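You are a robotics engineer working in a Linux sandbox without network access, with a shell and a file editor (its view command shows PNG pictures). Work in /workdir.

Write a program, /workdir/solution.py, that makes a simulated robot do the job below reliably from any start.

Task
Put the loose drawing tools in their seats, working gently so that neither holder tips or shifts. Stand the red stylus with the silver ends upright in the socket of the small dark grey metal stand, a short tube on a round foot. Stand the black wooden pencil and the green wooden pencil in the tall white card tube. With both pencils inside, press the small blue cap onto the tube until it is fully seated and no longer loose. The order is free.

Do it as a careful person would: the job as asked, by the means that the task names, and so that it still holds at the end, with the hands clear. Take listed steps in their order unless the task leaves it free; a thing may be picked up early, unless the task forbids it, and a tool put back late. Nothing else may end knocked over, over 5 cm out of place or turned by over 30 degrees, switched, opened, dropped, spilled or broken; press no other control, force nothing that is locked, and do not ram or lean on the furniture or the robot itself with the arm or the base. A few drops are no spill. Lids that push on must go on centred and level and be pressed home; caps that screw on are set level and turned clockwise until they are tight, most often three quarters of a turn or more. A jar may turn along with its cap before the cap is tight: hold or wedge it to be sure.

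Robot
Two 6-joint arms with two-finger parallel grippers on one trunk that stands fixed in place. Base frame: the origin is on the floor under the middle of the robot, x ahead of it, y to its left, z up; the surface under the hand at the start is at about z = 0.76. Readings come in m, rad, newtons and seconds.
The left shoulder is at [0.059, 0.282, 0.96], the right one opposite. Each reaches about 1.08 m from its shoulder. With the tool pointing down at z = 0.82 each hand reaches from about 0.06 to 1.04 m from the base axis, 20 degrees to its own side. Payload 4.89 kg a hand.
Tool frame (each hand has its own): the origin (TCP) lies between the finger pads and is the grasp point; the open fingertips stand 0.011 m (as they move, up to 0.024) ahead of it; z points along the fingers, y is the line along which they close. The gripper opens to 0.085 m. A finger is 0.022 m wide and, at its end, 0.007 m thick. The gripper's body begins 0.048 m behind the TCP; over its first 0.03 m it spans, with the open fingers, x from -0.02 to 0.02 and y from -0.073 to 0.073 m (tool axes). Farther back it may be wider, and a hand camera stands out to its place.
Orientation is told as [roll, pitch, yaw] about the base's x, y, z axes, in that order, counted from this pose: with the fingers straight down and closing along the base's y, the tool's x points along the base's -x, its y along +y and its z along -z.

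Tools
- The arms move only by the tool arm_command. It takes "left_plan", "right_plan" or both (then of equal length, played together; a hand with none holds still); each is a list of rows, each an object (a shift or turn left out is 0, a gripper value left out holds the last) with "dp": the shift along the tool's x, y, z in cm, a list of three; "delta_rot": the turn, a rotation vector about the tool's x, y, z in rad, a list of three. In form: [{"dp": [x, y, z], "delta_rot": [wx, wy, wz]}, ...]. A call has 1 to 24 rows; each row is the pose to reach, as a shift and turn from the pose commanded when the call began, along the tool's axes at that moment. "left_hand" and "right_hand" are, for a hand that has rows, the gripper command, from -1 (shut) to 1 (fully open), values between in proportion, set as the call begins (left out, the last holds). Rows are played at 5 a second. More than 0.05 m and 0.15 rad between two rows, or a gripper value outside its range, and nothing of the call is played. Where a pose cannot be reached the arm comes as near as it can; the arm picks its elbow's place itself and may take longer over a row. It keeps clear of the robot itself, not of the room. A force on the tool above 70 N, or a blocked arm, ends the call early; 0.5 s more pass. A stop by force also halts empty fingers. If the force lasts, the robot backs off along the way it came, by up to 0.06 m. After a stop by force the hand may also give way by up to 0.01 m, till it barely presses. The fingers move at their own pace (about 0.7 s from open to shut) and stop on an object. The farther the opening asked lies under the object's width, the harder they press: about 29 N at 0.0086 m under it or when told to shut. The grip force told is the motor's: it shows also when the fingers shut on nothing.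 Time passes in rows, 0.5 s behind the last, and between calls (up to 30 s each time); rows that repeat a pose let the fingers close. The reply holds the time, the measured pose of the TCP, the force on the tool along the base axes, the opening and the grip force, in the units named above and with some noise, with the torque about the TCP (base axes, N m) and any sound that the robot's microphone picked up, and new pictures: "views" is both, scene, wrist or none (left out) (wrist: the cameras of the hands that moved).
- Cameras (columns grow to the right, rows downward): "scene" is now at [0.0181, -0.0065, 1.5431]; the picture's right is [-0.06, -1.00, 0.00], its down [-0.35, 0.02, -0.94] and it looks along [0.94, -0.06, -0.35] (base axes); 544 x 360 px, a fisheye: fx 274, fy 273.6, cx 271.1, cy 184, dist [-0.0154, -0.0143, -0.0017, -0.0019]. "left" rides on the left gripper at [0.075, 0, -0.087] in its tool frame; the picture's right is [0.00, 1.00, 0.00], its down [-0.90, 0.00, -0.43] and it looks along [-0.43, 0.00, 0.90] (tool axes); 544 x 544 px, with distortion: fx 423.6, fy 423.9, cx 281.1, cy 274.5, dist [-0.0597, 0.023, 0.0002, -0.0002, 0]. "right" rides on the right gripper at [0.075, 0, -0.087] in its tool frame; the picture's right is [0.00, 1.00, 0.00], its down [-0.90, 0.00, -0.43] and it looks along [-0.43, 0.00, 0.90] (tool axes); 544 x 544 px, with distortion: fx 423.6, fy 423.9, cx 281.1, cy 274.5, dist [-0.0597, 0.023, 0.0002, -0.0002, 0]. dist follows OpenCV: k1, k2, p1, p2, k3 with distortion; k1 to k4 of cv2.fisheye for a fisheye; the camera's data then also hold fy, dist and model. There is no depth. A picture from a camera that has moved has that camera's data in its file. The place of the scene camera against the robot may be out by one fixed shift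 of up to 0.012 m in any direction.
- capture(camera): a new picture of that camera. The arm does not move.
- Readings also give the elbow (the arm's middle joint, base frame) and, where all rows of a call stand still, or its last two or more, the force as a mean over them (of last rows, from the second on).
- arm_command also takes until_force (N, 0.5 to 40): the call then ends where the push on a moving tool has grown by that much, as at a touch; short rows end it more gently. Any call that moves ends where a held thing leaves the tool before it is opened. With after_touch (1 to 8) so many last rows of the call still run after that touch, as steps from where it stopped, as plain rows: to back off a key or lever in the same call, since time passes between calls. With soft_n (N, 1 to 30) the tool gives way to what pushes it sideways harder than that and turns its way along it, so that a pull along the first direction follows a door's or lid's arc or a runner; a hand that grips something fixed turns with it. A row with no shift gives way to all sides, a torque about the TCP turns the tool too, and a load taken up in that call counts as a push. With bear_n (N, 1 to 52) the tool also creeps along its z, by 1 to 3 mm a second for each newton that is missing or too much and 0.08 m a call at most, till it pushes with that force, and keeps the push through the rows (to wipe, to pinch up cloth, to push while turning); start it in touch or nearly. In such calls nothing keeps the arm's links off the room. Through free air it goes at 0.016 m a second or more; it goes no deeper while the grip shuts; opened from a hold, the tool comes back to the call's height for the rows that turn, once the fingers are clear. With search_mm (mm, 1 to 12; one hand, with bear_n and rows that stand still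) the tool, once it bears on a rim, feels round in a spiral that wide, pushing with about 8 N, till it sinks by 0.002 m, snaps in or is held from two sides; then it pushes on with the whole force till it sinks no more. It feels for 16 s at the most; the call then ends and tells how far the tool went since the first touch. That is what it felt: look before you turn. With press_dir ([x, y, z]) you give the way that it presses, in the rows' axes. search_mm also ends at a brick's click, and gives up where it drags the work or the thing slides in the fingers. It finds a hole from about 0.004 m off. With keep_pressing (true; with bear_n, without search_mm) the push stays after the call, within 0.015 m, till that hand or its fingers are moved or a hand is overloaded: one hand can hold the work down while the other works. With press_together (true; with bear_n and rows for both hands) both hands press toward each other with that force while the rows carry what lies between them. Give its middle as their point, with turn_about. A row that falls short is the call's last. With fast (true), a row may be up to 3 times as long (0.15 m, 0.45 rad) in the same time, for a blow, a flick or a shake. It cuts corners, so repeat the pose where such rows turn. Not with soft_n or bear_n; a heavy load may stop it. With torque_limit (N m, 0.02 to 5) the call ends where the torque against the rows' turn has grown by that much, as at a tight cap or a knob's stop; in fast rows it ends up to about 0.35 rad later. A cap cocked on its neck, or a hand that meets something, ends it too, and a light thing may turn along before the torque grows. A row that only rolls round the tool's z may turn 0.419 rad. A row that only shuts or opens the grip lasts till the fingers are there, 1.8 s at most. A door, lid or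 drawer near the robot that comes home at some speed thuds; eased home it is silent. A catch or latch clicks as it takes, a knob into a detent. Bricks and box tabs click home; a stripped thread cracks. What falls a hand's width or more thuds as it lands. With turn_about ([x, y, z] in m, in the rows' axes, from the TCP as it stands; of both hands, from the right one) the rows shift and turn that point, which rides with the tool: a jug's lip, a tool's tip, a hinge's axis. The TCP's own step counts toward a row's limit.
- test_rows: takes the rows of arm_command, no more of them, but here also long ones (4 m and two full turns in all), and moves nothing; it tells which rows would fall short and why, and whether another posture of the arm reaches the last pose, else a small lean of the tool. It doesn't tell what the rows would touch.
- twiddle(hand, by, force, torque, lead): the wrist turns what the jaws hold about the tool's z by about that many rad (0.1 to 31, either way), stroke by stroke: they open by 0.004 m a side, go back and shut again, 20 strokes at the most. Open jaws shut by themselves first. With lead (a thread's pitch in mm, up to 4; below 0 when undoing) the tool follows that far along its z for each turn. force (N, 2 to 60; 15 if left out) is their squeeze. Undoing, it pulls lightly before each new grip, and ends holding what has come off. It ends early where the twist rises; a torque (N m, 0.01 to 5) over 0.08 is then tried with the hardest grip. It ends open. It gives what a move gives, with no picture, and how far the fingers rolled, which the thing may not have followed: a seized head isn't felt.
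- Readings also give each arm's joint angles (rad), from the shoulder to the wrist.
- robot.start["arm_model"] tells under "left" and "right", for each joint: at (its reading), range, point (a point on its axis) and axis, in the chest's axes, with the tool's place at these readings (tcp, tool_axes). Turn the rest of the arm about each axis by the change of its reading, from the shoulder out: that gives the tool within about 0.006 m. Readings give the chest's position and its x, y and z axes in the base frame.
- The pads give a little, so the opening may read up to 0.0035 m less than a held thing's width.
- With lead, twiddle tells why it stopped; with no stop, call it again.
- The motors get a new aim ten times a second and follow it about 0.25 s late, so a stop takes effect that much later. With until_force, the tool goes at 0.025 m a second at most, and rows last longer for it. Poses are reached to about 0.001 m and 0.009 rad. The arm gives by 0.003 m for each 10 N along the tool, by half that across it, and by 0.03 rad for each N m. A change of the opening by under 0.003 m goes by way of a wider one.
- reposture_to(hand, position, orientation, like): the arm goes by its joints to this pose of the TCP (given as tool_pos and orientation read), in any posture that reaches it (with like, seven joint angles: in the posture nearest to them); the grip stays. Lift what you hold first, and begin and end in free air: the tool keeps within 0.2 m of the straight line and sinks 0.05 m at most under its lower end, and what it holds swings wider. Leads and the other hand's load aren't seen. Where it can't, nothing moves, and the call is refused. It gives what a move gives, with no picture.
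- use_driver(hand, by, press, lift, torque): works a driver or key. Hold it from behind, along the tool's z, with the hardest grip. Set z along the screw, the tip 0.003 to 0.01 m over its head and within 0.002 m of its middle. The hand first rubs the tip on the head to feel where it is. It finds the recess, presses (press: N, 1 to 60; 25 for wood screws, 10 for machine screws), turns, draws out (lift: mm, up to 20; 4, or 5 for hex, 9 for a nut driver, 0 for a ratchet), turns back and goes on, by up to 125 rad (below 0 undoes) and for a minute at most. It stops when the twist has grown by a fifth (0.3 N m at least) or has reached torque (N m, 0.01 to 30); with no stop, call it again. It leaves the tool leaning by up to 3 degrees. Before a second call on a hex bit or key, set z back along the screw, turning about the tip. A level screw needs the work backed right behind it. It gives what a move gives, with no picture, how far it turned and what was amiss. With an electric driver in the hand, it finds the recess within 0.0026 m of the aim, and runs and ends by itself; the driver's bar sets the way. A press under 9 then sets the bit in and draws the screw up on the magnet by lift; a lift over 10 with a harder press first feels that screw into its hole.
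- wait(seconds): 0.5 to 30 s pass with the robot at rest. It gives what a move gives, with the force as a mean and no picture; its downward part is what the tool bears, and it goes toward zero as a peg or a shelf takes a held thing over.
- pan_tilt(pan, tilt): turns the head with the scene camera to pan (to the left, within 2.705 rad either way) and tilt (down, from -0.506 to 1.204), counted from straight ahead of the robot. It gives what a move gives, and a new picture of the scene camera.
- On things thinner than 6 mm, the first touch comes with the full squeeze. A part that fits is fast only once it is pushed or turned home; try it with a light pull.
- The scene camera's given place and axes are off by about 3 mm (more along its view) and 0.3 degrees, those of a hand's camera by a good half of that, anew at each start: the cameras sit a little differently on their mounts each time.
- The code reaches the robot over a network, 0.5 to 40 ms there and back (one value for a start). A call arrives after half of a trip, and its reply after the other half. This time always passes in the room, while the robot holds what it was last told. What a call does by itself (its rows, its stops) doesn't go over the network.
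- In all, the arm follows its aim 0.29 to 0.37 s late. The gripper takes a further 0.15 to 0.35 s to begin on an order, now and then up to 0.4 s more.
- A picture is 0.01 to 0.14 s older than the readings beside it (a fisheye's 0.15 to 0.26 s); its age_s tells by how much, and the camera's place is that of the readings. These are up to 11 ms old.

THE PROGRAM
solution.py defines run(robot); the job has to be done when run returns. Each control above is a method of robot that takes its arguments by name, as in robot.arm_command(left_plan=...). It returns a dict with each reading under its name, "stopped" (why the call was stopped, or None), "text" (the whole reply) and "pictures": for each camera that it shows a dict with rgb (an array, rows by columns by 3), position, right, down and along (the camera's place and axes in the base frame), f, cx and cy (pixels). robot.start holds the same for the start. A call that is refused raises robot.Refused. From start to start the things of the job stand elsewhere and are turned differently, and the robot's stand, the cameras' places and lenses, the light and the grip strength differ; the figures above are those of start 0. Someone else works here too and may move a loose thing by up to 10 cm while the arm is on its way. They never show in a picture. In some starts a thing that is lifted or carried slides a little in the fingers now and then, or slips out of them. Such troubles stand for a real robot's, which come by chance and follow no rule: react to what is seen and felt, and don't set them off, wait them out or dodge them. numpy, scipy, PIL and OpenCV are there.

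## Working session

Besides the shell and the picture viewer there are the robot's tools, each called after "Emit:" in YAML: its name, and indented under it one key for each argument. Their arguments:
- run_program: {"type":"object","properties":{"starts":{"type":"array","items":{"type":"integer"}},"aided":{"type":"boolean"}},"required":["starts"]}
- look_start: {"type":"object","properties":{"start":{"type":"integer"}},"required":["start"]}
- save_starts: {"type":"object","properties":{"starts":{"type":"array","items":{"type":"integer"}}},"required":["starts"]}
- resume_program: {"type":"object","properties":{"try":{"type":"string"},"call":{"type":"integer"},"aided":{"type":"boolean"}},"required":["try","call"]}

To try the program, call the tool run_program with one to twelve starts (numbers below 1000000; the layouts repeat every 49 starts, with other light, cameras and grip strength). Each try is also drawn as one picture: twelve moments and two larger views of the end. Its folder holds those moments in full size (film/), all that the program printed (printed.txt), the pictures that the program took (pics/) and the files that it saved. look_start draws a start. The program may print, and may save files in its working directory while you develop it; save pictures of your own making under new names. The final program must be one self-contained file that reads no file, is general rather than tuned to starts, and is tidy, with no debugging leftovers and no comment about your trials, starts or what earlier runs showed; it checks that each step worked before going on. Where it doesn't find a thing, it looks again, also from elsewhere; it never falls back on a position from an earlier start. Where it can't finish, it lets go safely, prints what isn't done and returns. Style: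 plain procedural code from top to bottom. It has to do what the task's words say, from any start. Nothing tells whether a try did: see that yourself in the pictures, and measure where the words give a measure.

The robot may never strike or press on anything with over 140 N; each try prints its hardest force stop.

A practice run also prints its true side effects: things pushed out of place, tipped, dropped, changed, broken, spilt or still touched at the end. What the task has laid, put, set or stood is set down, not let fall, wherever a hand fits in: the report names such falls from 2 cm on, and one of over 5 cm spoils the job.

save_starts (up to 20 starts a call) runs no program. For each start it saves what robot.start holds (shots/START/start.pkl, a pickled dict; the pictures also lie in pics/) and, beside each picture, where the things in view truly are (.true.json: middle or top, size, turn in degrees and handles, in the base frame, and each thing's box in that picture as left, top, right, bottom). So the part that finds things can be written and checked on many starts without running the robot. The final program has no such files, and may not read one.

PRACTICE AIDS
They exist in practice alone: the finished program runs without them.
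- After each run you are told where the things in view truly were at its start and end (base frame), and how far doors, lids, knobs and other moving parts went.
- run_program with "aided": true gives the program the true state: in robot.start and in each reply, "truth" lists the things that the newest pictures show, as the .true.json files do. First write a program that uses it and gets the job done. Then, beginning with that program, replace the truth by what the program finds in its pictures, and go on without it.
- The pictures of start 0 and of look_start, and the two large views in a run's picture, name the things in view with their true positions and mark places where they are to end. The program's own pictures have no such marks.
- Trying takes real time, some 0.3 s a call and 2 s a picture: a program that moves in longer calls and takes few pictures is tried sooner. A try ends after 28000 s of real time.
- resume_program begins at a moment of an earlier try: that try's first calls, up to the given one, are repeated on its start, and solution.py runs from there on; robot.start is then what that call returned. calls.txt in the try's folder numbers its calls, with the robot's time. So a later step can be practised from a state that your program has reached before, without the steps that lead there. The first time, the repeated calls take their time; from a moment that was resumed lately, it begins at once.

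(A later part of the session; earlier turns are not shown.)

```bash
cd /workdir/dev; cat p1_head.py p1b_kinds.py
```

```text
"""Put both pencils in the card tube, press its cap home and stand the stylus in its stand.

The hand cameras survey the desk and calibrate themselves on its grain. Each thing is looked at
again before it is grasped and is measured in the hand before it goes into its holder.

A pose is a pair (position, axes). A thing has a kind, a point (a rod's tip, or the middle of a
round thing's top) and an axis (toward the tip, or upward). All that is known is kept in `cell`.
"""
from itertools import combinations, product
from types import SimpleNamespace

import cv2
import numpy as np
from scipy.spatial.transform import Rotation

UP = np.array([0.0, 0.0, 1.0])
TABLE = 0.76
CEILING = 1.6
CLUTTER_HEIGHT = 0.07

# The part of the desk that is searched, and the part that is mostly bare wood.
DESK = ((0.44, -0.64), (1.12, 0.68))
OPEN_DESK = ((0.59, -0.55), (0.97, 0.55))

# The arms: link lengths, joint limits with a margin, and the hand camera's nominal pose.
SIDE = {"left": 1.0, "right": -1.0}
OTHER = {"left": "right", "right": "left"}
ARM_BASE = np.array([0.06, 0.42, 0.96])
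UPPER_ARM, FOREARM, WRIST_OFFSET, WRIST_LINK, TOOL_LINK = 0.425, 0.3922, 0.134, 0.1, 0.242
JOINT_LOW = np.array([-2.9, -1.55, 0.22, -1.05, 0.35, -3.02])
JOINT_HIGH = np.array([2.9, 1.85, 2.75, 4.65, 2.79, 3.02])
TOOL_DOWN = np.diag([-1.0, 1.0, -1.0])
CAMERA_PLACE = np.array([0.075, 0.0, -0.087])
CAMERA_LEAN = 0.4436
CAMERA_AXES = Rotation.from_euler("zy", [np.pi / 2, -CAMERA_LEAN]).as_matrix()
FULL_OPENING = 0.085
PAD_HALF_WIDTH = 0.011

# The left hand's survey (the right one's is its mirror image): the spot that the camera faces,
# its distance, and its azimuth, lean and spin in degrees.
SURVEY = [(0.76, 0.43, 0.52, 10, 10, 0), (0.98, 0.43, 0.52, 20, 28, -10), (0.96, 0.28, 0.52, -20, 25, 20),
          (0.74, 0.15, 0.5, 0, 15, 0), (0.8, 0.14, 0.5, 40, 40, 60), (0.6, 0.3, 0.52, 10, 0, -80),
          (0.68, 0.28, 0.44, 0, 8, -150)]

# Ways to take the cap: cost, the fingers' tilt in degrees and their spin, and how far back from the
# cap's middle and under its top their lowest corner goes.
CAP_GRASPS = [(0, 0, 0, 0, 0.0036), (1, 20, 0, 0.003, 0.0046), (2, 20, np.pi, 0.003, 0.0046),
              (2.5, 36, 0, 0.001, 0.005), (4, 50, np.pi, -0.0005, 0.005)]

HOVER = 0.07
ATTEMPTS = 4


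class Trouble(Exception):
    """A step did not go as it should; the text says what was seen or felt."""


# ---------------------------------------------------------------- geometry

def unit(v):
    return np.asarray(v, float) / np.linalg.norm(v)


def heading(angle):
    return np.array([np.cos(angle), np.sin(angle), 0.0])


def bearing(v):
    return np.arctan2(v[1], v[0])


def circle(count):
    """So many evenly spread angles."""
    return np.arange(count) * 2 * np.pi / count


def turn(vector):
    return Rotation.from_rotvec(vector).as_matrix()


def angle_between(a, b):
    return np.arctan2(np.linalg.norm(np.cross(a, b)), a @ b)


def turn_between(a, b):
    """The smallest turn that takes direction a to direction b."""
    axis = np.cross(a, b)
    return turn(axis / max(np.linalg.norm(axis), 1e-12) * angle_between(a, b))


def straight(start, end, step, turn_step=0.12):
    """Poses along the straight line from one pose (left out) to another."""
    shift, twist = end[0] - start[0], Rotation.from_matrix(start[1].T @ end[1]).as_rotvec()
    count = int(np.ceil(max(np.linalg.norm(shift) / step, np.linalg.norm(twist) / turn_step, 1e-6)))
    return [(start[0] + shift * t, start[1] @ turn(twist * t)) for t in np.arange(1, count + 1) / count]


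def shifted(pose, shift):
    return pose[0] + shift, pose[1]


def pose_gap(a, b):
    return np.linalg.norm(a[0] - b[0]) + 0.2 * Rotation.from_matrix(a[1].T @ b[1]).magnitude()


def make_thing(kind, point, axis, score=1.0):
    return SimpleNamespace(kind=kind, point=point, axis=axis, score=score)


def points_along(thing, count):
    return thing.point - np.linspace(0, thing.kind.length, count)[:, None] * thing.axis


def middle_of(thing):
    return points_along(thing, 3)[1]


def in_tool(pose, thing):
    """A thing in the frame of a tool at this pose; held, it is that tool's load."""
    return make_thing(thing.kind, (thing.point - pose[0]) @ pose[1], thing.axis @ pose[1])


def carried(pose, load):
    """Where a load is with the tool at this pose."""
    return make_thing(load.kind, pose[0] + pose[1] @ load.point, pose[1] @ load.axis)


def placing(load, axes, point, axis):
    """The tool pose, turned as little as may be from these axes, that gives a load this point and axis."""
    axes = turn_between(axes @ load.axis, axis) @ axes
    return point - axes @ load.point, axes


# ---------------------------------------------------------------- the arms

def tool_axes(azimuth, tilt, spin=0.0):
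    """Fingers tilted from straight down toward an azimuth; with no spin the camera trails."""
    return turn(azimuth * UP) @ turn([0, -tilt, 0]) @ TOOL_DOWN @ turn(spin * UP)


def camera_pose(target, distance, azimuth, lean, spin, dip=0.0):
    """The tool pose from which its camera sees a target along a line that leans from straight down.
    With dip, the target shows that far from the picture's middle, away from the fingers."""
    facing = tool_axes(azimuth, lean, spin)
    axes = facing @ turn([0, CAMERA_LEAN - dip, 0])
    return np.asarray(target) - distance * facing[:, 2] - axes @ CAMERA_PLACE, axes


def finger_reach(opening):
    """How far the fingertips stand ahead of the TCP at this opening."""
    return np.sqrt(0.057 ** 2 - (opening / 2 - 0.006) ** 2) - 0.033


def fingertips_at(spot, axes, opening):
    """The tool pose that puts the lowest point of the fingertips' ends round a spot."""
    edge = -PAD_HALF_WIDTH * np.round(np.clip(axes[2, 0] / 0.2, -1, 1))
    return spot - axes @ [edge, 0, finger_reach(opening)], axes


def arm_base(hand):
    return ARM_BASE * [1, SIDE[hand], 1]


def arm_frames(hand, q):
    """Joint centres, the inward direction and the tool pose for rows of joint angles."""
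    side = SIDE[hand]
    pan, lift, bend, pitch, swing, roll = np.atleast_2d(q).T[:, :, None]
    out = np.hstack([np.cos(pan), -side * np.sin(pan), 0 * pan])
    inward = side * np.cross(out, UP)
    elbow = arm_base(hand) + UPPER_ARM * (np.sin(lift) * out + np.cos(lift) * UP)
    wrist = elbow + FOREARM * (np.sin(lift + bend) * out + np.cos(lift + bend) * UP)
    slope = lift + bend - pitch
    link = np.cos(slope) * out - np.sin(slope) * UP
    knuckle = wrist + WRIST_OFFSET * inward + WRIST_LINK * link
    z = np.cos(swing) * inward - np.sin(swing) * (np.sin(slope) * out + np.cos(slope) * UP)
    x = side * np.sin(roll) * np.cross(z, link) - np.cos(roll) * link
    return SimpleNamespace(elbow=elbow, wrist=wrist, knuckle=knuckle, inward=inward, link=link,
                           tcp=knuckle + TOOL_LINK * z, axes=np.stack([x, np.cross(z, x), z], -1))


def solve_arm(hand, pose):
    """Joint angles (elbow up) that give this tool pose, or None where there are none."""
    side, (place, axes) = SIDE[hand], pose
    x, z = axes[:, 0], axes[:, 2]
    knuckle = place - TOOL_LINK * z - arm_base(hand)
    radius = np.hypot(*knuckle[:2])
    if radius < 2 * WRIST_OFFSET:
        return None
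    azimuth = bearing(knuckle) + side * np.arcsin(WRIST_OFFSET / radius)
    out, inward = heading(azimuth), heading(azimuth - side * np.pi / 2)
    slope = np.arctan2(-z @ out, -z[2])
    link = np.cos(slope) * out - np.sin(slope) * UP
    wrist = knuckle - WRIST_LINK * link
    cosine = ((wrist @ out) ** 2 + wrist[2] ** 2 - UPPER_ARM ** 2 - FOREARM ** 2) / (2 * UPPER_ARM * FOREARM)
    if abs(cosine) > 1:
        return None
    bend = np.arccos(cosine)
    lift = np.arctan2(wrist @ out, wrist[2]) - np.arctan2(FOREARM * np.sin(bend), UPPER_ARM + FOREARM * cosine)
    q = np.array([-side * azimuth, lift, bend, (lift + bend - slope + 1.33) % (2 * np.pi) - 1.33,
                  np.arccos(np.clip(z @ inward, -1, 1)), np.arctan2(side * x @ np.cross(z, link), -x @ link)])
    return q if np.all((q > JOINT_LOW) & (q < JOINT_HIGH)) else None


def postures(hand, poses):
    """Joint angles along straight lines through these poses, or None if the arm can't follow."""
    if solve_arm(hand, poses[0]) is None:
        return None
    fine = poses[:1] + [pose for a, b in zip(poses, poses[1:]) for pose in straight(a, b, 0.04)]
    q = [solve_arm(hand, pose) for pose in fine]
    if any(posture is None for posture in q) or np.abs(np.diff(q, axis=0)).max(initial=0) > 0.6:
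        return None
    return np.array(q)


def strain(q):
    """A cost that grows as postures come near a straight elbow or a joint's end."""
    q = np.atleast_2d(q)
    return np.maximum(0.4 - np.minimum(q - JOINT_LOW, JOINT_HIGH - q).min(0), 0).sum()


def pose_of(cell, hand):
    """The tool's measured pose."""
    axes = Rotation.from_euler("xyz", cell.reply[hand + "_orientation"]).as_matrix() @ TOOL_DOWN
    return np.array(cell.reply[hand + "_tool_pos"]) + cell.mounts[hand][6:], axes


def joints_of(cell, hand):
    return np.delete(cell.reply[hand + "_joint angles"], 2)


def opening_of(cell, hand):
    return cell.reply[hand + "_grip_width"]


# ---------------------------------------------------------------- what the things look like

# Paints: weights on the log of red, green and blue, scaled so that a part differs from the wood by
# about 1, and the value under which differences don't count.
PAINTS = {"dark": ((0, -1.7, 0), -9), "light": ((0, 1.7, 0), -9), "grey": ((-2.2, 1.8, 0.4), -9),
          "green": ((-1.7, 2.3, -0.6), 0.25), "red": ((2, -2.7, 0.7), -9), "pink": ((4.5, -6.1, 1.6), -9),
          "cool": ((-0.5, 0, 0.5), -9), "blue": ((-2, 0, 2), 2.3)}


# Probes: a paint, a weight, points of an edge and the way out of the paint there. Their frame is
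# (across the line of sight, toward the camera, back along the thing's axis); lengths come in mm.
def sides(paint, weight, radius, start, end, count):
    """The outline of a stretch of a cylinder."""
    return paint, weight, np.linspace((radius, 0, start), (radius, 0, end), count) / 1000, np.array([1, 0, 0])


def border(paint, weight, radius, depth, way):
    """Where a paint ends along a rod, on the way backward (1) or toward the tip (-1)."""
    return paint, weight, (np.array([[0.15, 1, 0], [0.5, 0.85, 0]]) * radius + depth * UP) / 1000, way * UP


def arc(paint, weight, radius, depth, start, end, count):
    """A piece of a circle round the axis, between angles counted from the side nearest the camera."""
    outward = np.array([heading(np.radians(90 - angle)) for angle in np.linspace(start, end, count)])
    return paint, weight, (radius * outward + depth * UP) / 1000, outward


# Kinds: marks tell a thing from others and edges place it exactly; a holder's first two edges are at its
# mouth. A rod's body is its painted stretch; a round thing's outline is (radius, depth under its top)
# of cylinders that cover it.
def pencil_kind(body_marks):
    return SimpleNamespace(
        shape="rod", length=0.172, radius=0.004, body=(0.015, 0.149), opening=0.028, holder="tube",
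        marks=body_marks + [sides("grey", 0.1, 3.7, 152, 160, 2), sides("pink", 0.1, 3.5, 165, 169, 2),
                            border("light", 0.1, 3.7, 149, -1), border("pink", 0.1, 3.5, 162.5, -1),
                            border("cool", 0.1, 0, 172, 1)],
        edges=[sides("any", 0.7, 3.7, 18, 146, 33), border("light", 0.15, 3.7, 149, -1),
               border("light", 0.15, 3.3, 15, 1)])


BLACK_PENCIL = pencil_kind([sides("grey", 0.35, 3.7, 20, 144, 12), sides("dark", 0.15, 3.7, 20, 144, 6),
                            sides("green", -0.45, 3.7, 20, 144, 6)])
GREEN_PENCIL = pencil_kind([sides("green", 0.5, 3.7, 20, 144, 12)])
STYLUS = SimpleNamespace(
    shape="rod", length=0.121, radius=0.0045, body=(0.014, 0.087), opening=0.028, holder="stand",
    marks=[sides("red", 0.45, 4.5, 18, 76, 8), sides("grey", 0.2, 4.5, 92, 118, 4), border("red", 0.15, 4.5, 14, -1),
           border("red", 0.15, 4.5, 87, 1), border("grey", 0.05, 0, 121, 1)],
    edges=[sides("red", 0.35, 4.5, 16, 84, 18), sides("any", 0.25, 4.5, 16, 118, 26),
           border("red", 0.2, 4.4, 14, -1), border("red", 0.2, 4.5, 87, 1)])
CAP = SimpleNamespace(
    shape="round", length=0.01, radius=0.01725, outline=[(0.018, 0)], opening=0.046, holder="tube",
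    marks=[arc("blue", 1.0, 16.8, 2, 10, 170, 7)],
    edges=[arc("sharp", 0.35, 17.25, 0.1, 92, 178, 14), arc("sharp", 0.35, 16, 9.9, 2, 70, 12),
           arc("sharp", 0.3, 14.1, 0, 92, 178, 12)])
TUBE = SimpleNamespace(
    shape="round", length=0.2, radius=0.0185, outline=[(0.02, -0.004)], depth=0.196,
    marks=[sides("grey", 0.7, 18.5, 10, 190, 7), arc("grey", 0.15, 18.5, 199, 10, 60, 2),
           arc("grey", 0.15, 18.5, 0, 120, 170, 2)],
    edges=[arc("dark", 0.35, 16.5, 0, 10, 170, 12), arc("light", 0.35, 18.5, 0, 10, 170, 12),
           sides("grey", 0.3, 18.5, 10, 190, 10)])
STAND = SimpleNamespace(
    shape="round", length=0.05, radius=0.024, outline=[(0.025, 0.038), (0.012, 0)], depth=0.042,
    marks=[arc("grey", 0.45, 24, 46, 20, 110, 4), sides("dark", 0.3, 10.5, 6, 24, 2),
           arc("dark", 0.25, 7, 0, 90, 160, 2)],
    edges=[arc("dark", 0.55, 6.5, 0, 10, 170, 9), sides("dark", 0.15, 10, 4, 20, 4),
           arc("grey", 0.3, 24, 46, 10, 120, 8)])
KINDS = {"tube": TUBE, "stand": STAND, "black pencil": BLACK_PENCIL, "green pencil": GREEN_PENCIL, "cap": CAP,
         "stylus": STYLUS}
PENCILS = ("black pencil", "green pencil")
```

```bash
cd /workdir/dev; cat p2_motion.py
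```

```text
# ---------------------------------------------------------------- keeping clear

def hand_balls(opening, load):
    """Balls (x, y, z, radius) in the tool frame that cover the hand: first twelve for its load, if
    there is one, then twelve for the finger pads."""
    half, reach = opening / 2, finger_reach(opening)
    balls = [] if load is None else [(*point, load.kind.radius) for point in points_along(load, 12)]
    balls += [(x, side * (half + 0.004), reach - back, 0.007)
              for side in (1, -1) for x in (0.006, -0.006) for back in (0.006, 0.018, 0.03)]
    for side in (1, -1):
        balls += [(0, side * (half + 0.013), reach - 0.046, 0.018),
                  (0, side * (0.03 + half / 2), reach - 0.064, 0.019),
                  (0, side * (0.046 + half / 5), -0.06, 0.02), (0, side * 0.022, -0.078, 0.026)]
    balls += [(0.082, 0, -0.1, 0.024), (0.052, 0, -0.116, 0.012), (-0.044, 0, -0.094, 0.024),
              (-0.044, 0, -0.11, 0.022)]
    balls += [(0, 0, z, 0.045) for z in (-0.12, -0.15, -0.18, -0.21, -0.24, -0.265)]
    return np.array(balls)


def arm_balls(hand, q, opening, load=None):
    """Centres (one row per posture) and radii of balls that cover a whole arm, hand first."""
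    arm, balls = arm_frames(hand, q), hand_balls(opening, load)
    centres, radii = [arm.tcp[:, None] + np.einsum("nij,kj->nki", arm.axes, balls[:, :3])], [balls[:, 3]]
    aside = WRIST_OFFSET * arm.inward
    for start, end, radius, count in ((arm.knuckle, arm.wrist + aside - 0.02 * arm.link, 0.045, 4),
                                      (arm.wrist + aside, arm.wrist - 0.02 * arm.inward, 0.048, 5),
                                      (arm.wrist, arm.elbow, 0.052, 10), (arm.elbow, arm.elbow + aside, 0.07, 3),
                                      (arm.elbow + aside, arm_base(hand) + aside, 0.063, 8)):
        centres.append(start[:, None] + np.linspace(0, 1, count)[:, None] * (end - start)[:, None])
        radii.append(np.full(count, radius))
    return np.concatenate(centres, 1), np.concatenate(radii)


def distance_to(thing, points):
    """How far points are from a thing and from what is under it."""
    if thing.kind.shape == "rod":
        posts = np.array([(x, y, 0.006, z + 0.005) for x, y, z in points_along(thing, 14)])
    else:
        posts = np.array([(*thing.point[:2], radius, thing.point[2] - depth) for radius, depth in thing.kind.outline])
    x, y, z = np.moveaxis(points[..., None], -2, 0)
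    across = np.maximum(np.hypot(x - posts[:, 0], y - posts[:, 1]) - posts[:, 2], 0)
    return np.hypot(across, np.maximum(z - posts[:, 3], 0)).min(-1)


def distance_to_clutter(cell, points):
    """How far points are from the desk's other things, which count as all of one height."""
    index = np.clip(np.round((points[..., :2] - DESK[0]) / 0.001).astype(int), 0, np.array(cell.room.shape) - 1)
    across = cell.room[index[..., 0], index[..., 1]] + np.maximum(DESK[0][0] - points[..., 0], 0)
    return np.hypot(across, np.maximum(points[..., 2] - TABLE - cell.clutter_height, 0))


def clearance(cell, hand, q, opening, load=None, meets=()):
    """For each of these postures, the smallest gap between an arm and its surroundings. Where the
    pads and their load are to meet named things, their gaps to those and to the desk don't count."""
    centres, radii = arm_balls(hand, q, opening, load)
    working = 0 if not meets else 12 if load is None else 24
    gaps = np.minimum(distance_to_clutter(cell, centres), centres[..., 2] - TABLE)
    gaps[:, :working] = np.inf
    for name, thing in cell.things.items():
        first = working if name in meets else 0
        gaps[:, first:] = np.minimum(gaps[:, first:], distance_to(thing, centres[:, first:]))
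    return (np.minimum(gaps, CEILING - centres[..., 2]) - radii).min(1)


def arm_gap(cell, hand, q, opening, load=None):
    """For each of these postures, the smallest gap between an arm and the other arm as it stands."""
    other = OTHER[hand]
    centres, radii = arm_balls(hand, q, opening, load)
    (fixed,), fixed_radii = arm_balls(other, joints_of(cell, other), opening_of(cell, other), cell.load[other])
    squares = (centres ** 2).sum(-1)[..., None] + (fixed ** 2).sum(-1) - 2 * centres @ fixed.T
    return (np.sqrt(np.maximum(squares, 0)) - radii[:, None] - fixed_radii).min((1, 2))


def route(cell, hand, goal, opening):
    """The best of a fan of ways through joint space that raise or draw in the arm at either end: short,
    well clear of everything and with any load over the desk. None if none of them is clear."""
    start, load = joints_of(cell, hand), cell.load[hand]
    rise, fold = np.array([0, -1, 0, -1, 0, 0]), np.array([0, -1, 1, 0, 0, 0])
    lifts = [a * rise + b * fold for a, b in ((0, 0), (0.15, 0), (0.3, 0), (0.5, 0), (0.2, 0.3), (0.15, 0.6))]
    ways = [np.vstack([start, np.clip([start + a, goal + b], JOINT_LOW - 0.03, JOINT_HIGH + 0.03), goal])
            for a in lifts for b in lifts]
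    lengths = [np.linalg.norm(np.diff(way, axis=0), axis=1).sum() for way in ways]
    best, best_cost = None, np.inf
    for index in np.argsort(lengths):
        way, length = ways[index], lengths[index]
        if length >= best_cost:
            break
        q = np.vstack([np.linspace(a, b, int(np.abs(b - a).max() / 0.04) + 2) for a, b in zip(way, way[1:])])
        gaps = np.minimum(clearance(cell, hand, q, opening, load), arm_gap(cell, hand, q, opening, load) - 0.02)
        risk = np.maximum(1 - gaps / 0.1, 0) ** 2
        if load is not None:
            arm = arm_frames(hand, q)
            risk += np.clip((cell.desk_edge + 0.05 - (arm.tcp + arm.axes @ middle_of(load))[:, 0]) / 0.3, 0, 0.3)
        cost = length + 12 * risk[1:] @ np.linalg.norm(np.diff(q, axis=0), axis=1)
        if gaps.min() > min(0.006, gaps[0] - 0.002) and cost < best_cost:
            best, best_cost = q, cost
    return best


# ---------------------------------------------------------------- moving

def play(cell, hand, poses, opening=None, **limits):
    """Command these poses as rows. Returns why the motion was stopped, or None."""
    if opening is not None:
        limits[hand + "_hand"] = 2 * opening / FULL_OPENING - 1
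    for first in range(0, len(poses), 24):
        part, (place, axes) = poses[first:first + 24], cell.aim[hand]
        rows = [{"dp": (100 * axes.T @ (p - place)).tolist(),
                 "delta_rot": Rotation.from_matrix(axes.T @ r).as_rotvec().tolist()} for p, r in part]
        cell.reply = cell.robot.arm_command(**{hand + "_plan": rows}, **limits)
        cell.snapped |= "snap" in str(cell.reply.get("heard"))
        now = pose_of(cell, hand)
        if cell.reply["stopped"]:
            way = [cell.aim[hand]] + part
            way = way[:1] + [pose for a, b in zip(way, way[1:]) for pose in straight(a, b, 0.0005, 0.005)]
            cell.aim[hand] = min(way, key=lambda pose: pose_gap(pose, now))
            return cell.reply["stopped"]
        cell.aim[hand] = part[-1]
        if pose_gap(part[-1], now) > 0.025:
            return "the arm fell short"
    return None


def paced(poses, step):
    """Rows picked from a finely spaced way: at most a step apart, and easing out at the end."""
    places, axes = np.array([pose[0] for pose in poses]), np.array([pose[1] for pose in poses])
    turns = Rotation.from_matrix(axes[:-1].transpose(0, 2, 1) @ axes[1:]).as_rotvec()
    effort = np.maximum(np.linalg.norm(np.diff(places, axis=0), axis=1) / step,
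                        np.linalg.norm(turns, axis=1) / min(20 * step, 0.13))
    progress = np.concatenate([[0], np.cumsum(effort + 1e-9)])
    tail = [0, 0.03, 0.12, 0.35, 0.8] if step > 0.002 else [0]
    rows = []
    for left in np.concatenate([tail, np.arange(tail[-1] + 0.9, progress[-1])])[::-1]:
        if left < progress[-1]:
            at = np.interp(progress[-1] - left, progress, np.arange(len(poses)))
            i = min(int(at), len(poses) - 2)
            rows.append((places[i] + (at - i) * (places[i + 1] - places[i]), axes[i] @ turn((at - i) * turns[i])))
    return rows


def glide(cell, hand, goal, step=0.025, **limits):
    """Move the tool in a straight line. Returns why it was stopped, or None."""
    return play(cell, hand, paced([cell.aim[hand]] + straight(cell.aim[hand], goal, 0.02), step), **limits)


def travel(cell, hand, goal, opening=None, may_ask=True):
    """Move the tool to a pose by a clear way; the other arm makes room if it must."""
    posture, width = solve_arm(hand, goal), max(opening or 0, opening_of(cell, hand))
    if posture is None:
        raise Trouble(f"the {hand} arm can't reach where it is to go")
    if may_ask and cell.load[OTHER[hand]] is None:
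        way = np.linspace(joints_of(cell, hand), posture, 20)
        if arm_gap(cell, hand, way, width, cell.load[hand]).min() < 0.08:
            park(cell, OTHER[hand])
    way = route(cell, hand, posture, width)
    if way is None:
        raise Trouble(f"there is no clear way for the {hand} arm")
    arm = arm_frames(hand, way)
    stopped = play(cell, hand, paced([cell.aim[hand]] + list(zip(arm.tcp, arm.axes))[1:], 0.04), opening)
    if stopped:
        raise Trouble(f"the {hand} arm was stopped on its way: {stopped}")


def park(cell, hand):
    rest = np.array([0.42, 0.7 * SIDE[hand], 1.2]), tool_axes(0.6 * SIDE[hand], 0)
    if pose_gap(cell.aim[hand], rest) > 0.01:
        travel(cell, hand, rest, may_ask=False)


def set_fingers(cell, hand, opening):
    """Move the fingers and wait until they stand still."""
    play(cell, hand, [cell.aim[hand]] * 5, opening)
    for _ in range(3):
        before = opening_of(cell, hand)
        play(cell, hand, [cell.aim[hand]])
        if abs(opening_of(cell, hand) - before) < 0.0008:
            break


def trim(cell, hand, pose, point, tolerance):
    """Nudge the tool until a point that rides on it reads where it would be at this pose."""
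    for _ in range(5):
        place, axes = pose_of(cell, hand)
        error = pose[0] + pose[1] @ point - place - axes @ point
        if np.all(np.abs(error) <= tolerance):
            return
        play(cell, hand, [shifted(cell.aim[hand], np.clip(0.8 * error, -0.004, 0.004))])


def trimmed(cell, hand, before, after):
    """The aim that takes the tool from where it now is, as if that were one pose, to another."""
    place, axes = cell.aim[hand]
    return after[0] + place - before[0], after[1] @ before[1].T @ axes
```

```bash
cd /workdir/dev; cat p7_job.py
```

```text
# ---------------------------------------------------------------- handling

def holds(cell, hand, kind):
    return abs(opening_of(cell, hand) - 2 * kind.radius + 0.0005) < 0.003


def check_hold(cell, name, hand):
    if not holds(cell, hand, KINDS[name]):
        raise Trouble(f"the fingers stand {1000 * opening_of(cell, hand):.1f} mm apart: they don't hold the {name}")


def pick(cell, name, grip):
    """Look at a thing once more from just above, feel for the table beside it, grasp it and lift it."""
    hand, kind, expected = grip.hand, KINDS[name], cell.things[name]
    travel(cell, hand, shifted(grip.pose, HOVER * UP), kind.opening)
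    thing = find([take_view(cell, hand)], kind, around(middle_of(expected), 0.05), least=0.35)
    note(cell, name, None)
    if thing is None or np.abs(points_along(thing, 2) - points_along(expected, 2)).max() > 0.008:
        raise Trouble(f"the {name} isn't where it was seen before")
    pose = placing(grip.load, grip.pose[1], thing.point, thing.axis)
    over = shifted(pose, 0.012 * UP)
    glide(cell, hand, over, 0.012)
    trim(cell, hand, over, finger_reach(0) * UP, [0.001, 0.001, 0.003])
    touch_table(cell, hand)
    if kind is CAP:
        glide(cell, hand, shifted(cell.aim[hand], (pose[0] - pose_of(cell, hand)[0]) * UP), 0.003)
        trim(cell, hand, pose, finger_reach(0) * UP, [0.0015, 0.0015, 0.0006])
    set_fingers(cell, hand, 0)
    check_hold(cell, name, hand)
    grip.pose = pose_of(cell, hand)
    grip.load = between_pads(in_tool(grip.pose, thing))
    cell.load[hand], cell.grip = grip.load, grip
    glide(cell, hand, shifted(cell.aim[hand], HOVER * UP), 0.012)
    check_hold(cell, name, hand)


def fingertip_height(cell, hand):
    place, axes = pose_of(cell, hand)
    return place[2] + finger_reach(opening_of(cell, hand)) * axes[2, 2] - PAD_HALF_WIDTH * abs(axes[2, 0])


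def touch_table(cell, hand):
    """Lower the fingertips gently to the table, and correct the arm's height by where they meet it."""
    stopped = glide(cell, hand, shifted(cell.aim[hand], (TABLE - 0.007 - fingertip_height(cell, hand)) * UP), 0.0012,
                    until_force=3)
    error = TABLE - fingertip_height(cell, hand)
    if not stopped or abs(error) > 0.0048:
        raise Trouble(f"the fingertips came to rest {-1000 * error:.0f} mm over the table")
    cell.mounts[hand] = cell.mounts[hand] + error * np.array([0, 0, 1, 0, 0, 0, 0, 0, 1])
    cell.aim[hand] = shifted(cell.aim[hand], error * UP)


def lay_down(cell, name, hand, pose):
    """Lower what a hand holds to the table, let go and rise."""
    travel(cell, hand, shifted(pose, HOVER * UP))
    check_hold(cell, name, hand)
    if not glide(cell, hand, shifted(pose, 0.012 * UP), 0.005, until_force=5):
        glide(cell, hand, pose, 0.0015, until_force=4)
    cell.last_seen[name] = middle_of(carried(pose, cell.load[hand]))
    let_go(cell, hand, KINDS[name].opening, HOVER * UP)


def let_go(cell, hand, opening, away):
    cell.load[hand] = None
    set_fingers(cell, hand, opening)
    glide(cell, hand, shifted(cell.aim[hand], away), 0.012)


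def fetch(cell, name):
    """Pick a thing up so that it can be seated; if no hand can do both from where it lies, first
    lay it where one can. Returns the hand."""
    for _ in range(2):
        thing = seek(cell, name)
        seek(cell, thing.kind.holder)
        for cell.clutter_height in (CLUTTER_HEIGHT, 0.015):
            costs = {}
            grip = direct_grip(cell, name, thing, costs)
            if grip is not None:
                pick(cell, name, grip)
                return grip.hand
            grasps = seating_grasps(thing) if thing.kind is CAP else carrying_grasps(thing)
            grip, pose = plan_laying(cell, name, grips(cell, name, thing, grasps)[:6], costs)
            if grip is not None:
                break
        else:
            note(cell, name, None)
            raise Trouble(f"no hand can take the {name} from where it lies")
        pick(cell, name, grip)
        lay_down(cell, name, grip.hand, pose)
    raise Trouble(f"the {name} still lies where no hand can seat it from")


def free_hands(cell, name):
    """After trouble: raise the hands, and lay down what one of them still holds."""
    for hand in SIDE:
        load = cell.load[hand]
        if load is not None and not holds(cell, hand, load.kind):
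            cell.last_seen[name] = middle_of(carried(pose_of(cell, hand), load))
            cell.load[hand] = load = None
        if clearance(cell, hand, joints_of(cell, hand), opening_of(cell, hand), load)[0] < 0.008:
            if load is None and opening_of(cell, hand) < KINDS[name].opening - 0.003:
                set_fingers(cell, hand, KINDS[name].opening)
            glide(cell, hand, shifted(cell.aim[hand], 0.05 * UP), 0.012)
        if load is not None:
            ways = (laying_pose(cell, name, hand, cell.grip, place) for place in free_places(cell, name))
            pose = next((pose for cost, pose in ways if cost < 1), None)
            if pose is None:
                raise Trouble(f"there is no free place for the {name}")
            lay_down(cell, name, hand, pose)


def bring_over(cell, name, hand):
    """Carry a load to its holder. Returns the tool's axes there."""
    cost, poses = plan_seat(cell, name, hand, cell.load[hand])
    if poses is None:
        raise Trouble(f"the {hand} hand can't bring the {name} to its holder as it holds it")
    travel(cell, hand, poses[0])
    check_hold(cell, name, hand)
    return poses


def measure(cell, name, hand):
    """Measure a load that hangs over its holder, and the holder, with both cameras. Where both show
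    the holder's mouth, the other hand's view is shifted to agree on it."""
    load, pose = cell.load[hand], pose_of(cell, hand)
    kind, target = load.kind, carried(pose, load).point + (-0.025 if load.kind is CAP else load.kind.length / 4) * UP
    for view in looks(cell, target, max(0.15 + 0.85 * kind.length, 0.22), (55, 45, 65), [OTHER[hand]], pose[1][:, 1]):
        check_hold(cell, name, hand)
        own, holder = take_view(cell, hand), see_holder(cell, kind.holder, view)
        if holder is None:
            continue
        mouth = fit_mouth(own, holder)
        if mouth.score > 0.2:
            view.place = view.place + mouth.point - fit_mouth(view, holder).point
            note(cell, kind.holder, mouth)
        held = (fit_held_cap if kind is CAP else fit_held_rod)(own, view, pose, load)
        if held.score > 0.22:
            cell.load[hand] = in_tool(pose, held)
            return
    note(cell, kind.holder, None)
    raise Trouble(f"no view from the side shows both the {name} and its holder")


def aim_in_tube(cell, tries):
    """Where in the tube's mouth a pencil is to go: beside the line that one inside may lean along."""
    if not cell.erasers:
        return np.zeros(3)
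    return 0.008 * heading(bearing(cell.erasers[0]) + (1.85, -1.85, np.pi)[tries % 3])


def seat_rod(cell, name, hand):
    """Carry a rod to its holder, measure how it hangs, and lower it in."""
    kind, nominal = KINDS[name], cell.load[hand]
    bring_over(cell, name, hand)
    for tries in range(5):
        measure(cell, name, hand)
        load, holder = cell.load[hand], cell.things[kind.holder]
        offset = aim_in_tube(cell, tries) if kind.holder == "tube" else np.zeros(3)
        over, down = (shifted(pose, offset) for pose in seat_poses(load, holder, pose_of(cell, hand)[1]))
        drop = carried(down, load).point[2] - holder.point[2] + holder.kind.depth
        if angle_between(load.axis, nominal.axis) > np.radians(20) or drop > (0.008 if kind is STYLUS else 0.047):
            raise Trouble(f"the {name} has slid too far in the fingers")
        way = postures(hand, [cell.aim[hand], over, down])
        if way is None or pose_gap(over, cell.aim[hand]) > 0.03:
            bring_over(cell, name, hand)
            continue
        if arm_gap(cell, hand, way, kind.opening, load).min() < 0.03:
            park(cell, OTHER[hand])
        glide(cell, hand, over, 0.006)
        trim(cell, hand, over, load.point, [0.0008, 0.0008, 0.002])
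        check_hold(cell, name, hand)
        start, cell.last_seen[name] = cell.aim[hand], holder.point
        glide(cell, hand, trimmed(cell, hand, over, down), 0.005, until_force=3.5)
        if pose_of(cell, hand)[0][2] < down[0][2] + 0.006 or not holds(cell, hand, kind):
            let_go(cell, hand, 0.026, -0.06 * down[1][:, 2] if kind is STYLUS else 0.06 * UP)
            return
        print(f"The {name} met something on its way in.")
        glide(cell, hand, start, 0.012)
    raise Trouble(f"the {name} doesn't go into the {kind.holder}")


def seat_cap(cell, name, hand):
    """Put the cap into the tube's mouth and press it home; if it is left cocked, take it up again."""
    nominal = cell.load[hand]
    for _ in range(6):
        poses = bring_over(cell, name, hand)
        measure(cell, name, hand)
        rim = cell.things["tube"].point
        if angle_between(cell.load[hand].axis, nominal.axis) > np.radians(15):
            raise Trouble("the cap has turned too far in the fingers")
        if np.linalg.norm(rim - points_along(carried(poses[2], cell.load[hand]), 2)[1]) > 0.02:
            continue
        park(cell, OTHER[hand])
        if not insert_cap(cell, hand, rim, poses[2][1], unit((poses[2][0] - poses[0][0]) * [1, 1, 0])):
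            print("The cap met the tube's rim.")
            continue
        axes = placing(nominal, poses[2][1], rim, UP)[1]
        height = press_cap(cell, hand, rim, axes)
        if cell.snapped or height < 0.0055:
            glide(cell, hand, shifted(cell.aim[hand], 0.05 * UP))
            return
        print("The cap sits cocked on the tube.")
        set_fingers(cell, hand, CAP.opening)
        glide(cell, hand, placing(nominal, axes, rim + (height - 0.001) * UP, UP), 0.003, until_force=3)
        set_fingers(cell, hand, 0)
        cell.load[hand] = nominal
        glide(cell, hand, shifted(cell.aim[hand], 0.03 * UP), 0.003)
    raise Trouble("the cap doesn't go into the tube's mouth")


def insert_cap(cell, hand, rim, axes, low):
    """Dip one edge of the cap's plug into the tube, draw it to the wall, level it and let go.
    Returns False, with the cap still held, if the edge didn't get in."""
    load = cell.load[hand]
    high, dipped, *steps = (cap_pose(load, axes, rim, low, *step) for step in (
        (-0.0035, 0.016, 25), (-0.0035, 0.0033, 25), (0.0012, 0.0033, 25), (0.0012, 0.0006, 15), (0.0012, -0.0015, 7),
        (0.0012, -0.0032, 0), (0, -0.0037, 0)))
    glide(cell, hand, high, 0.008)
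    trim(cell, hand, high, load.point, 0.0007)
    check_hold(cell, "cap", hand)
    cell.last_seen["cap"] = rim
    if glide(cell, hand, trimmed(cell, hand, high, dipped), 0.002, until_force=3) and holds(cell, hand, CAP):
        glide(cell, hand, shifted(cell.aim[hand], 0.03 * UP), 0.004)
        return False
    trim(cell, hand, dipped, load.point, 0.0008)
    play(cell, hand, paced([cell.aim[hand]] + [trimmed(cell, hand, dipped, step) for step in steps], 0.0012), until_force=3)
    let_go(cell, hand, CAP.opening, 0.02 * UP)
    return True


def press_cap(cell, hand, rim, axes):
    """Feel with both fingertips how high the cap stands over the rim, and return that. If it has sunk
    in, press on it, a little harder each time, until it snaps."""
    opening, cell.snapped = 0.022, False
    over = fingertips_at(rim + 0.018 * UP, axes, opening)
    set_fingers(cell, hand, opening)
    glide(cell, hand, over, 0.008)
    trim(cell, hand, over, finger_reach(opening) * UP, 0.001)
    start = cell.aim[hand]
    glide(cell, hand, shifted(start, -0.022 * UP), 0.001, until_force=3)
    height = fingertip_height(cell, hand) - rim[2]
    for force in (14, 19, 24) if height < 0.0055 else ():
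        if not cell.snapped:
            glide(cell, hand, shifted(start, -0.027 * UP), 0.0008, until_force=force)
    glide(cell, hand, start, 0.004)
    return height


# ---------------------------------------------------------------- the job

def put_in_place(cell, name, seat, is_seated):
    """Fetch a thing and seat it, and begin again after any trouble, until a look shows it seated."""
    holder = KINDS[name].holder
    for attempt in range(ATTEMPTS + 1):
        try:
            free_hands(cell, name)
            if name not in cell.things and name in cell.last_seen:
                if np.linalg.norm((cell.last_seen[name] - seek(cell, holder).point)[:2]) < 0.03 and is_seated(cell, name):
                    cell.seated.add(name)
                    return
            if attempt < ATTEMPTS:
                seat(cell, name, fetch(cell, name))
        except (Trouble, cell.robot.Refused) as trouble:
            print(f"Trouble with the {name}: {trouble}.")


def run(robot):
    cell = SimpleNamespace(
        robot=robot, reply=robot.start, load=dict.fromkeys(SIDE), grip=None, things={}, last_seen={}, seated=set(),
        erasers=[], snapped=False, calibrated=False, mounts=dict.fromkeys(SIDE, np.zeros(9)),
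        wood=dict.fromkeys(SIDE, 0), room=np.zeros((1, 1)), clutter_height=TUBE.length, desk_edge=DESK[0][0])
    cell.aim = {hand: pose_of(cell, hand) for hand in SIDE}
    for name in PENCILS:
        put_in_place(cell, name, seat_rod, pencil_is_in)
    if cell.seated.issuperset(PENCILS):
        put_in_place(cell, "cap", seat_cap, cap_is_home)
    put_in_place(cell, "stylus", seat_rod, stylus_stands)
    for hand in SIDE:
        try:
            park(cell, hand)
        except (Trouble, robot.Refused) as trouble:
            print(f"Trouble with the {hand} arm: {trouble}.")
    left_over = [name for name in (*PENCILS, "cap", "stylus") if name not in cell.seated]
    print("Not seated: " + ", ".join(left_over) + "." if left_over else "All four things are seated.")
```

```bash
cd /workdir/dev; cat p3_camera.py p4_find.py
```

```text
# ---------------------------------------------------------------- pictures

def make_view(picture, hand, opening, mount, wood):
    """A hand camera's picture, straightened, as log colours less that of the wood, with the
    fingers blanked out. The camera's pose is corrected by the error of its mount."""
    lens = np.array([[picture["f"], 0, picture["cx"]], [0, picture["fy"], picture["cy"]], [0, 0, 1]])
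    rgb = np.asarray(picture["rgb"], np.float32)
    warp = cv2.initUndistortRectifyMap(lens, np.array(picture["dist"], float), None, lens, rgb.shape[1::-1],
                                       cv2.CV_32FC1)
    rgb = cv2.remap(rgb, *warp, cv2.INTER_CUBIC, borderMode=cv2.BORDER_REPLICATE)
    axes = Rotation.from_matrix(np.array([picture["right"], picture["down"], picture["along"]]).T).as_matrix()
    place = np.array(picture["position"], float)
    view = SimpleNamespace(hand=hand, given=(place, axes), focus=np.diag(lens)[:2], centre=lens[:2, 2],
                           colours=(np.log(np.maximum(rgb, 0) + 8) - wood).astype(np.float32))
    remount(view, mount)
    reach = finger_reach(opening)
    for side in (1, -1):
        finger = [(x, side * (opening / 2 + y), z) for x in (-0.013, 0.013) for y, z in
                  ((0, reach + 0.002), (0.011, reach + 0.002), (0.024, reach - 0.036), (0.05, -0.06), (0, -0.06))]
        blank(view, place + (np.array(finger) - CAMERA_PLACE) @ CAMERA_AXES @ axes.T)
    return view


def remount(view, mount):
    """Correct a camera's pose: by a shift and a turn in its own axes and a shift of its whole arm."""
    place, axes = view.given
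    view.place, view.axes = place + axes @ mount[:3] + mount[6:], axes @ turn(mount[3:6])


def pixels(view, points):
    """The column and row at which points show."""
    local = (points - view.place) @ view.axes
    return local[..., :2] / np.maximum(local[..., 2:], 1e-3) * view.focus + view.centre


def blank(view, corners):
    """Take what a convex body hides out of a view."""
    outline = cv2.convexHull(np.clip(pixels(view, corners), -5000, 5000).astype(np.int32))
    view.colours[cv2.fillConvexPoly(np.zeros(view.colours.shape[:2], np.uint8), outline, 1) > 0] = np.nan


def sample(view, points):
    """The colours at a grid of points; nan where the view doesn't show them."""
    return cv2.remap(view.colours, pixels(view, points).astype(np.float32), None, cv2.INTER_LINEAR,
                     borderMode=cv2.BORDER_CONSTANT, borderValue=(np.nan,) * 4)


def level_grid(area, height, step):
    """Points of a level grid between an area's two corners, indexed by x and y."""
    x, y = np.meshgrid(*(np.arange(low, high, step) for low, high in zip(*area)), indexing="ij")
    return np.stack([x, y, np.full_like(x, height)], -1)


def blurred(image, sigma):
    """A Gaussian blur that passes over nan."""
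    known = np.isfinite(image)
    total = cv2.GaussianBlur(np.where(known, image, 0).astype(np.float32), (0, 0), sigma)
    return total / np.maximum(cv2.GaussianBlur(known.astype(np.float32), (0, 0), sigma), 1e-6)


def wood_colour(view):
    colours = sample(view, level_grid(OPEN_DESK, TABLE, 0.005)).reshape(-1, 3)
    return np.nanmedian(colours, 0)


def calibrate(views):
    """The correction (see remount) for each hand's camera with which the wood grain of all these
    views falls together on the table."""
    mounts, slot = np.zeros((2, 9)), {"left": slice(0, 9), "right": slice(9, 18)}
    prior = 100 / np.tile(np.repeat([0.002, 0.004, 0.002], 3), 2) ** 2
    for step, sigma in [(0.003, 1.5)] * 4 + [(0.002, 1.0)] * 2 + [(0.0015, 0.8)] * 2:
        grid = level_grid(OPEN_DESK, TABLE, step)
        grains = [grain_of(view, grid, step, sigma) for view in views]
        normal, wanted = np.diag(prior), -prior * mounts.ravel()
        for one, two in combinations(grains, 2):
            both = one.wood & two.wood
            misfit, slopes = one.grain[both] - two.grain[both], np.zeros((both.sum(), 18))
            slopes[:, slot[one.hand]] += one.slopes[both]
            slopes[:, slot[two.hand]] -= two.slopes[both]
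            weighted = slopes.T / (1 + (misfit / 0.7) ** 2)
            normal, wanted = normal + weighted @ slopes, wanted + weighted @ misfit
        mounts += np.linalg.solve(normal, wanted).reshape(2, 9)
        for view in views:
            remount(view, mounts.ravel()[slot[view.hand]])
    return dict(zip(SIDE, mounts))


def grain_of(view, grid, step, sigma):
    """Where a view shows wood on a grid, the grain there, and how a correction would move it."""
    colours = sample(view, grid)
    grain = blurred(colours[..., 1], sigma) - blurred(colours[..., 1], 4 * sigma)
    wood = np.isfinite(colours[..., 1]) & (blurred(colours[..., 0] - colours[..., 2], 1.0) > -0.6)
    wood = cv2.erode(wood.astype(np.uint8), np.ones((round(0.012 / step),) * 2)) > 0
    grain /= grain[wood].std()
    (gx, gy), ray = np.gradient(grain, step), np.float32(grid - view.place)
    pull = np.stack([gx, gy, -(gx * ray[..., 0] + gy * ray[..., 1]) / ray[..., 2]], -1)
    axes = np.float32(view.axes)
    return SimpleNamespace(hand=view.hand, wood=wood, grain=grain,
                           slopes=np.concatenate([pull @ axes, np.cross(ray, pull) @ axes, pull], -1))


def mosaic(views):
    """One view of the whole desk as from far above: the median of these views."""
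    step, distance = 0.001, 20.0
    grid = level_grid(DESK, TABLE + 0.004, step)
    layers = np.sort([sample(view, grid) - wood_colour(view) for view in views], axis=0)
    count = np.isfinite(layers).sum(0, keepdims=True)
    colours = sum(np.take_along_axis(layers, index, 0)[0] for index in ((count - 1) // 2, count // 2)) / 2
    middle = np.array(grid.shape[:2]) // 2
    return SimpleNamespace(place=grid[tuple(middle)] + distance * UP, axes=np.array([[0, 1, 0], [1, 0, 0], [0, 0, -1]]),
                           focus=np.full(2, distance / step), centre=middle[::-1], colours=colours)


# ---------------------------------------------------------------- finding things

def paint(colours, name):
    weights, floor = PAINTS[name]
    return np.maximum(colours @ np.float32(weights), floor)


def match(view, probes, points, axes, gap):
    """How well a view shows a thing in each of these poses, up to 1. A probe compares the colours a
    gap inside and outside an edge, on the thing's left and right, and the weaker side counts."""
    rays = view.place - points
    across = np.cross(axes, rays + 1e-6)
    across /= np.linalg.norm(across, axis=1, keepdims=True)
    frames = np.stack([across, np.cross(across, axes), -axes], 1)
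    gap = max(gap, 0.7 * np.linalg.norm(rays, axis=1).mean() / view.focus[0])
    score = 0
    for name, weight, edge, outward in probes:
        local = np.array([edge - gap * outward, edge + gap * outward])[:, None] * [[[1, 1, 1]], [[-1, 1, 1]]]
        colours = sample(view, points[:, None] + local.reshape(-1, 3) @ frames).reshape(len(points), 2, 2, -1, 3)
        if name == "any":
            contrast = 2 * np.linalg.norm(colours[:, 0] - colours[:, 1], axis=-1)
        elif name == "sharp":
            contrast = np.linalg.norm(np.diff(np.exp(colours), axis=1)[:, 0] * np.float32([2, 1.1, 0.45]), axis=-1)
        else:
            contrast = paint(colours[:, 0], name) - paint(colours[:, 1], name)
        score = score + weight * np.nan_to_num(np.tanh(1.5 * contrast).min(1)).mean(1)
    return score


def best_of(views, probes, kind, points, axes, gap):
    """The pose, of these, that the views bear out best; only the three best views count for each."""
    scores = np.sort([match(view, probes, points, axes, gap) for view in views], axis=0)[-3:].mean(0)
    best = scores.argmax()
    return make_thing(kind, points[best], axes[best], scores[best])


def search(views, probes, thing, moves, counts, gap, pivot=0.0):
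    """The best pose on a grid round a thing's pose. A move is a step of its point and of its
    axis, which turns about a pivot that far behind the point; counts are the steps each way."""
    steps = np.stack(np.meshgrid(*(np.arange(-count, count + 1) for count in counts)), -1).reshape(-1, len(moves))
    changes = steps[np.argsort(np.abs(steps).sum(1))] @ np.reshape(moves, (-1, 6))
    axes = thing.axis + changes[:, 3:]
    axes /= np.linalg.norm(axes, axis=1, keepdims=True)
    return best_of(views, probes, thing.kind, thing.point + changes[:, :3] + pivot * (axes - thing.axis), axes, gap)


def polish(views, probes, thing, shifts, leans, step, pivot=0.0):
    """Refine a pose by ever smaller steps: shifts along some directions, leans toward others."""
    lever = max(thing.kind.length / 2, thing.kind.radius)
    moves = np.array([(*shift, 0, 0, 0) for shift in shifts] + [(0, 0, 0, *lean / lever) for lean in leans])
    while step > 0.00008:
        thing = search(views, probes, thing, step * moves, [1] * len(moves), 1.3 * step, pivot)
        step *= 0.72
    return thing


def find_rod(view, kind, area):
    """The likeliest place of a rod that lies on the table within an area."""
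    step, angles = 0.002, np.radians(np.arange(0, 180, 3))
    grid = level_grid(area, TABLE + kind.radius, step)
    key = np.nan_to_num(paint(sample(view, grid), kind.marks[0][0]))
    ridges = np.minimum(cv2.morphologyEx(key, cv2.MORPH_TOPHAT, np.ones((7, 7))), 1)
    start, end = kind.body
    x, y = step * np.mgrid[-40:41, -40:41]
    lines = [cv2.filter2D(ridges, -1, np.float32((np.abs(y * np.cos(a) - x * np.sin(a)) < step)
                                                 & (np.hypot(x, y) < (end - start) / 2))) for a in angles]
    angle, row, column = np.unravel_index(np.argpartition(lines, -3000, axis=None)[-3000:], np.shape(lines))
    axes = np.array([heading(a + half) for half in (0, np.pi) for a in angles[angle]])
    middles = np.tile(grid[row, column], (2, 1))
    rod = best_of([view], kind.marks, kind, middles + (start + end) / 2 * axes, axes, 0.003)
    aside = np.cross(UP, rod.axis)
    rod = polish([view], kind.marks, rod, [rod.axis, aside], [aside], step, kind.length / 2)
    return best_of([view], kind.marks, kind, rod.point[None], rod.axis[None], 0.0025)


def find_round(views, kind, area):
    """The likeliest place of a round thing that stands on the table within an area."""
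    step = 0.006
    points = level_grid(area, TABLE + kind.length, step).reshape(-1, 3)
    thing = best_of(views, kind.marks, kind, points, np.tile(UP, (len(points), 1)), step)
    thing = search(views, kind.edges, thing, np.eye(6)[:2] * 0.001, [14, 14], 0.001)
    thing = polish(views, kind.edges, thing, np.eye(3)[:2], [], 0.0007)
    return best_of(views, kind.marks, kind, thing.point[None], thing.axis[None], 0.003)


def find(views, kind, area, least=0.45):
    """Where a thing is on the table within an area, or None if the views don't show it there."""
    thing = find_rod(views[0], kind, area) if kind.shape == "rod" else find_round(views, kind, area)
    return thing if thing.score > least else None


def around(point, reach):
    return point[:2] - reach, point[:2] + reach


def fit_mouth(view, holder):
    """A holder's place as told by its mouth alone."""
    probes = holder.kind.edges[:2]
    holder = search([view], probes, holder, np.eye(6)[:2] * 0.001, [15, 15], 0.001)
    return polish([view], probes, holder, np.eye(3)[:2], [], 0.0007)


def find_erasers(view, tube):
    """Where the pink ends of pencils show inside the tube, as offsets from its axis."""
    step, height = 0.0005, tube.point[2] - TUBE.depth + BLACK_PENCIL.length
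    grid = level_grid(around(tube.point, 0.02), height, step)
    offsets = (grid - tube.point) * [1, 1, 0]
    pink = (paint(sample(view, grid), "pink") > 0.5) & (np.linalg.norm(offsets, axis=-1) < 0.0165)
    share, found = cv2.GaussianBlur(np.float32(pink), (0, 0), 0.0015 / step), []
    while share.max() > 0.6:
        found.append(offsets[np.unravel_index(share.argmax(), share.shape)])
        share[np.linalg.norm(offsets - found[-1], axis=-1) < 0.005] = 0
    return found


def fit_held_rod(own, other, pose, load):
    """A held rod's pose from its own hand's view, which shows how it lies across the pads, and from a
    view from the side, which shows how it has slid and turned between them."""
    rod, edges, across = carried(pose, load), load.kind.edges, pose[1][:, 1]
    pivot, still = (load.point - [0, 0, 0.02]) @ load.axis, np.zeros(3)
    for _ in range(2):
        within = np.cross(across, rod.axis)
        rod = search([own], edges, rod, [(0.0003 * across, still), (still, 0.004 * across)], [5, 35], 0.0005, pivot)
        rod = search([other], edges, rod, [(0.001 * within, still), (still, 0.008 * within)], [6, 90], 0.001, pivot)
        rod = search([own, other], edges, rod, [(0.0007 * rod.axis, still)], [40], 0.001)
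    return polish([own, other], edges, rod, [across, within, rod.axis], [across, within], 0.0006, pivot)


def fit_held_cap(own, other, pose, load):
    """The held cap's pose from its own hand's view and a view from the side."""
    cap, across, still = carried(pose, load), pose[1][:, 1], np.zeros(3)
    within = np.cross(across, cap.axis)
    moves = [(0.0008 * within, still), (0.0008 * cap.axis, still), (0.0008 * across, still), (still, 0.05 * within)]
    cap = search([own, other], CAP.edges, cap, moves, [8, 6, 3, 9], 0.0007)
    return polish([own, other], CAP.edges, cap, np.eye(3), [within, across], 0.0005)
```

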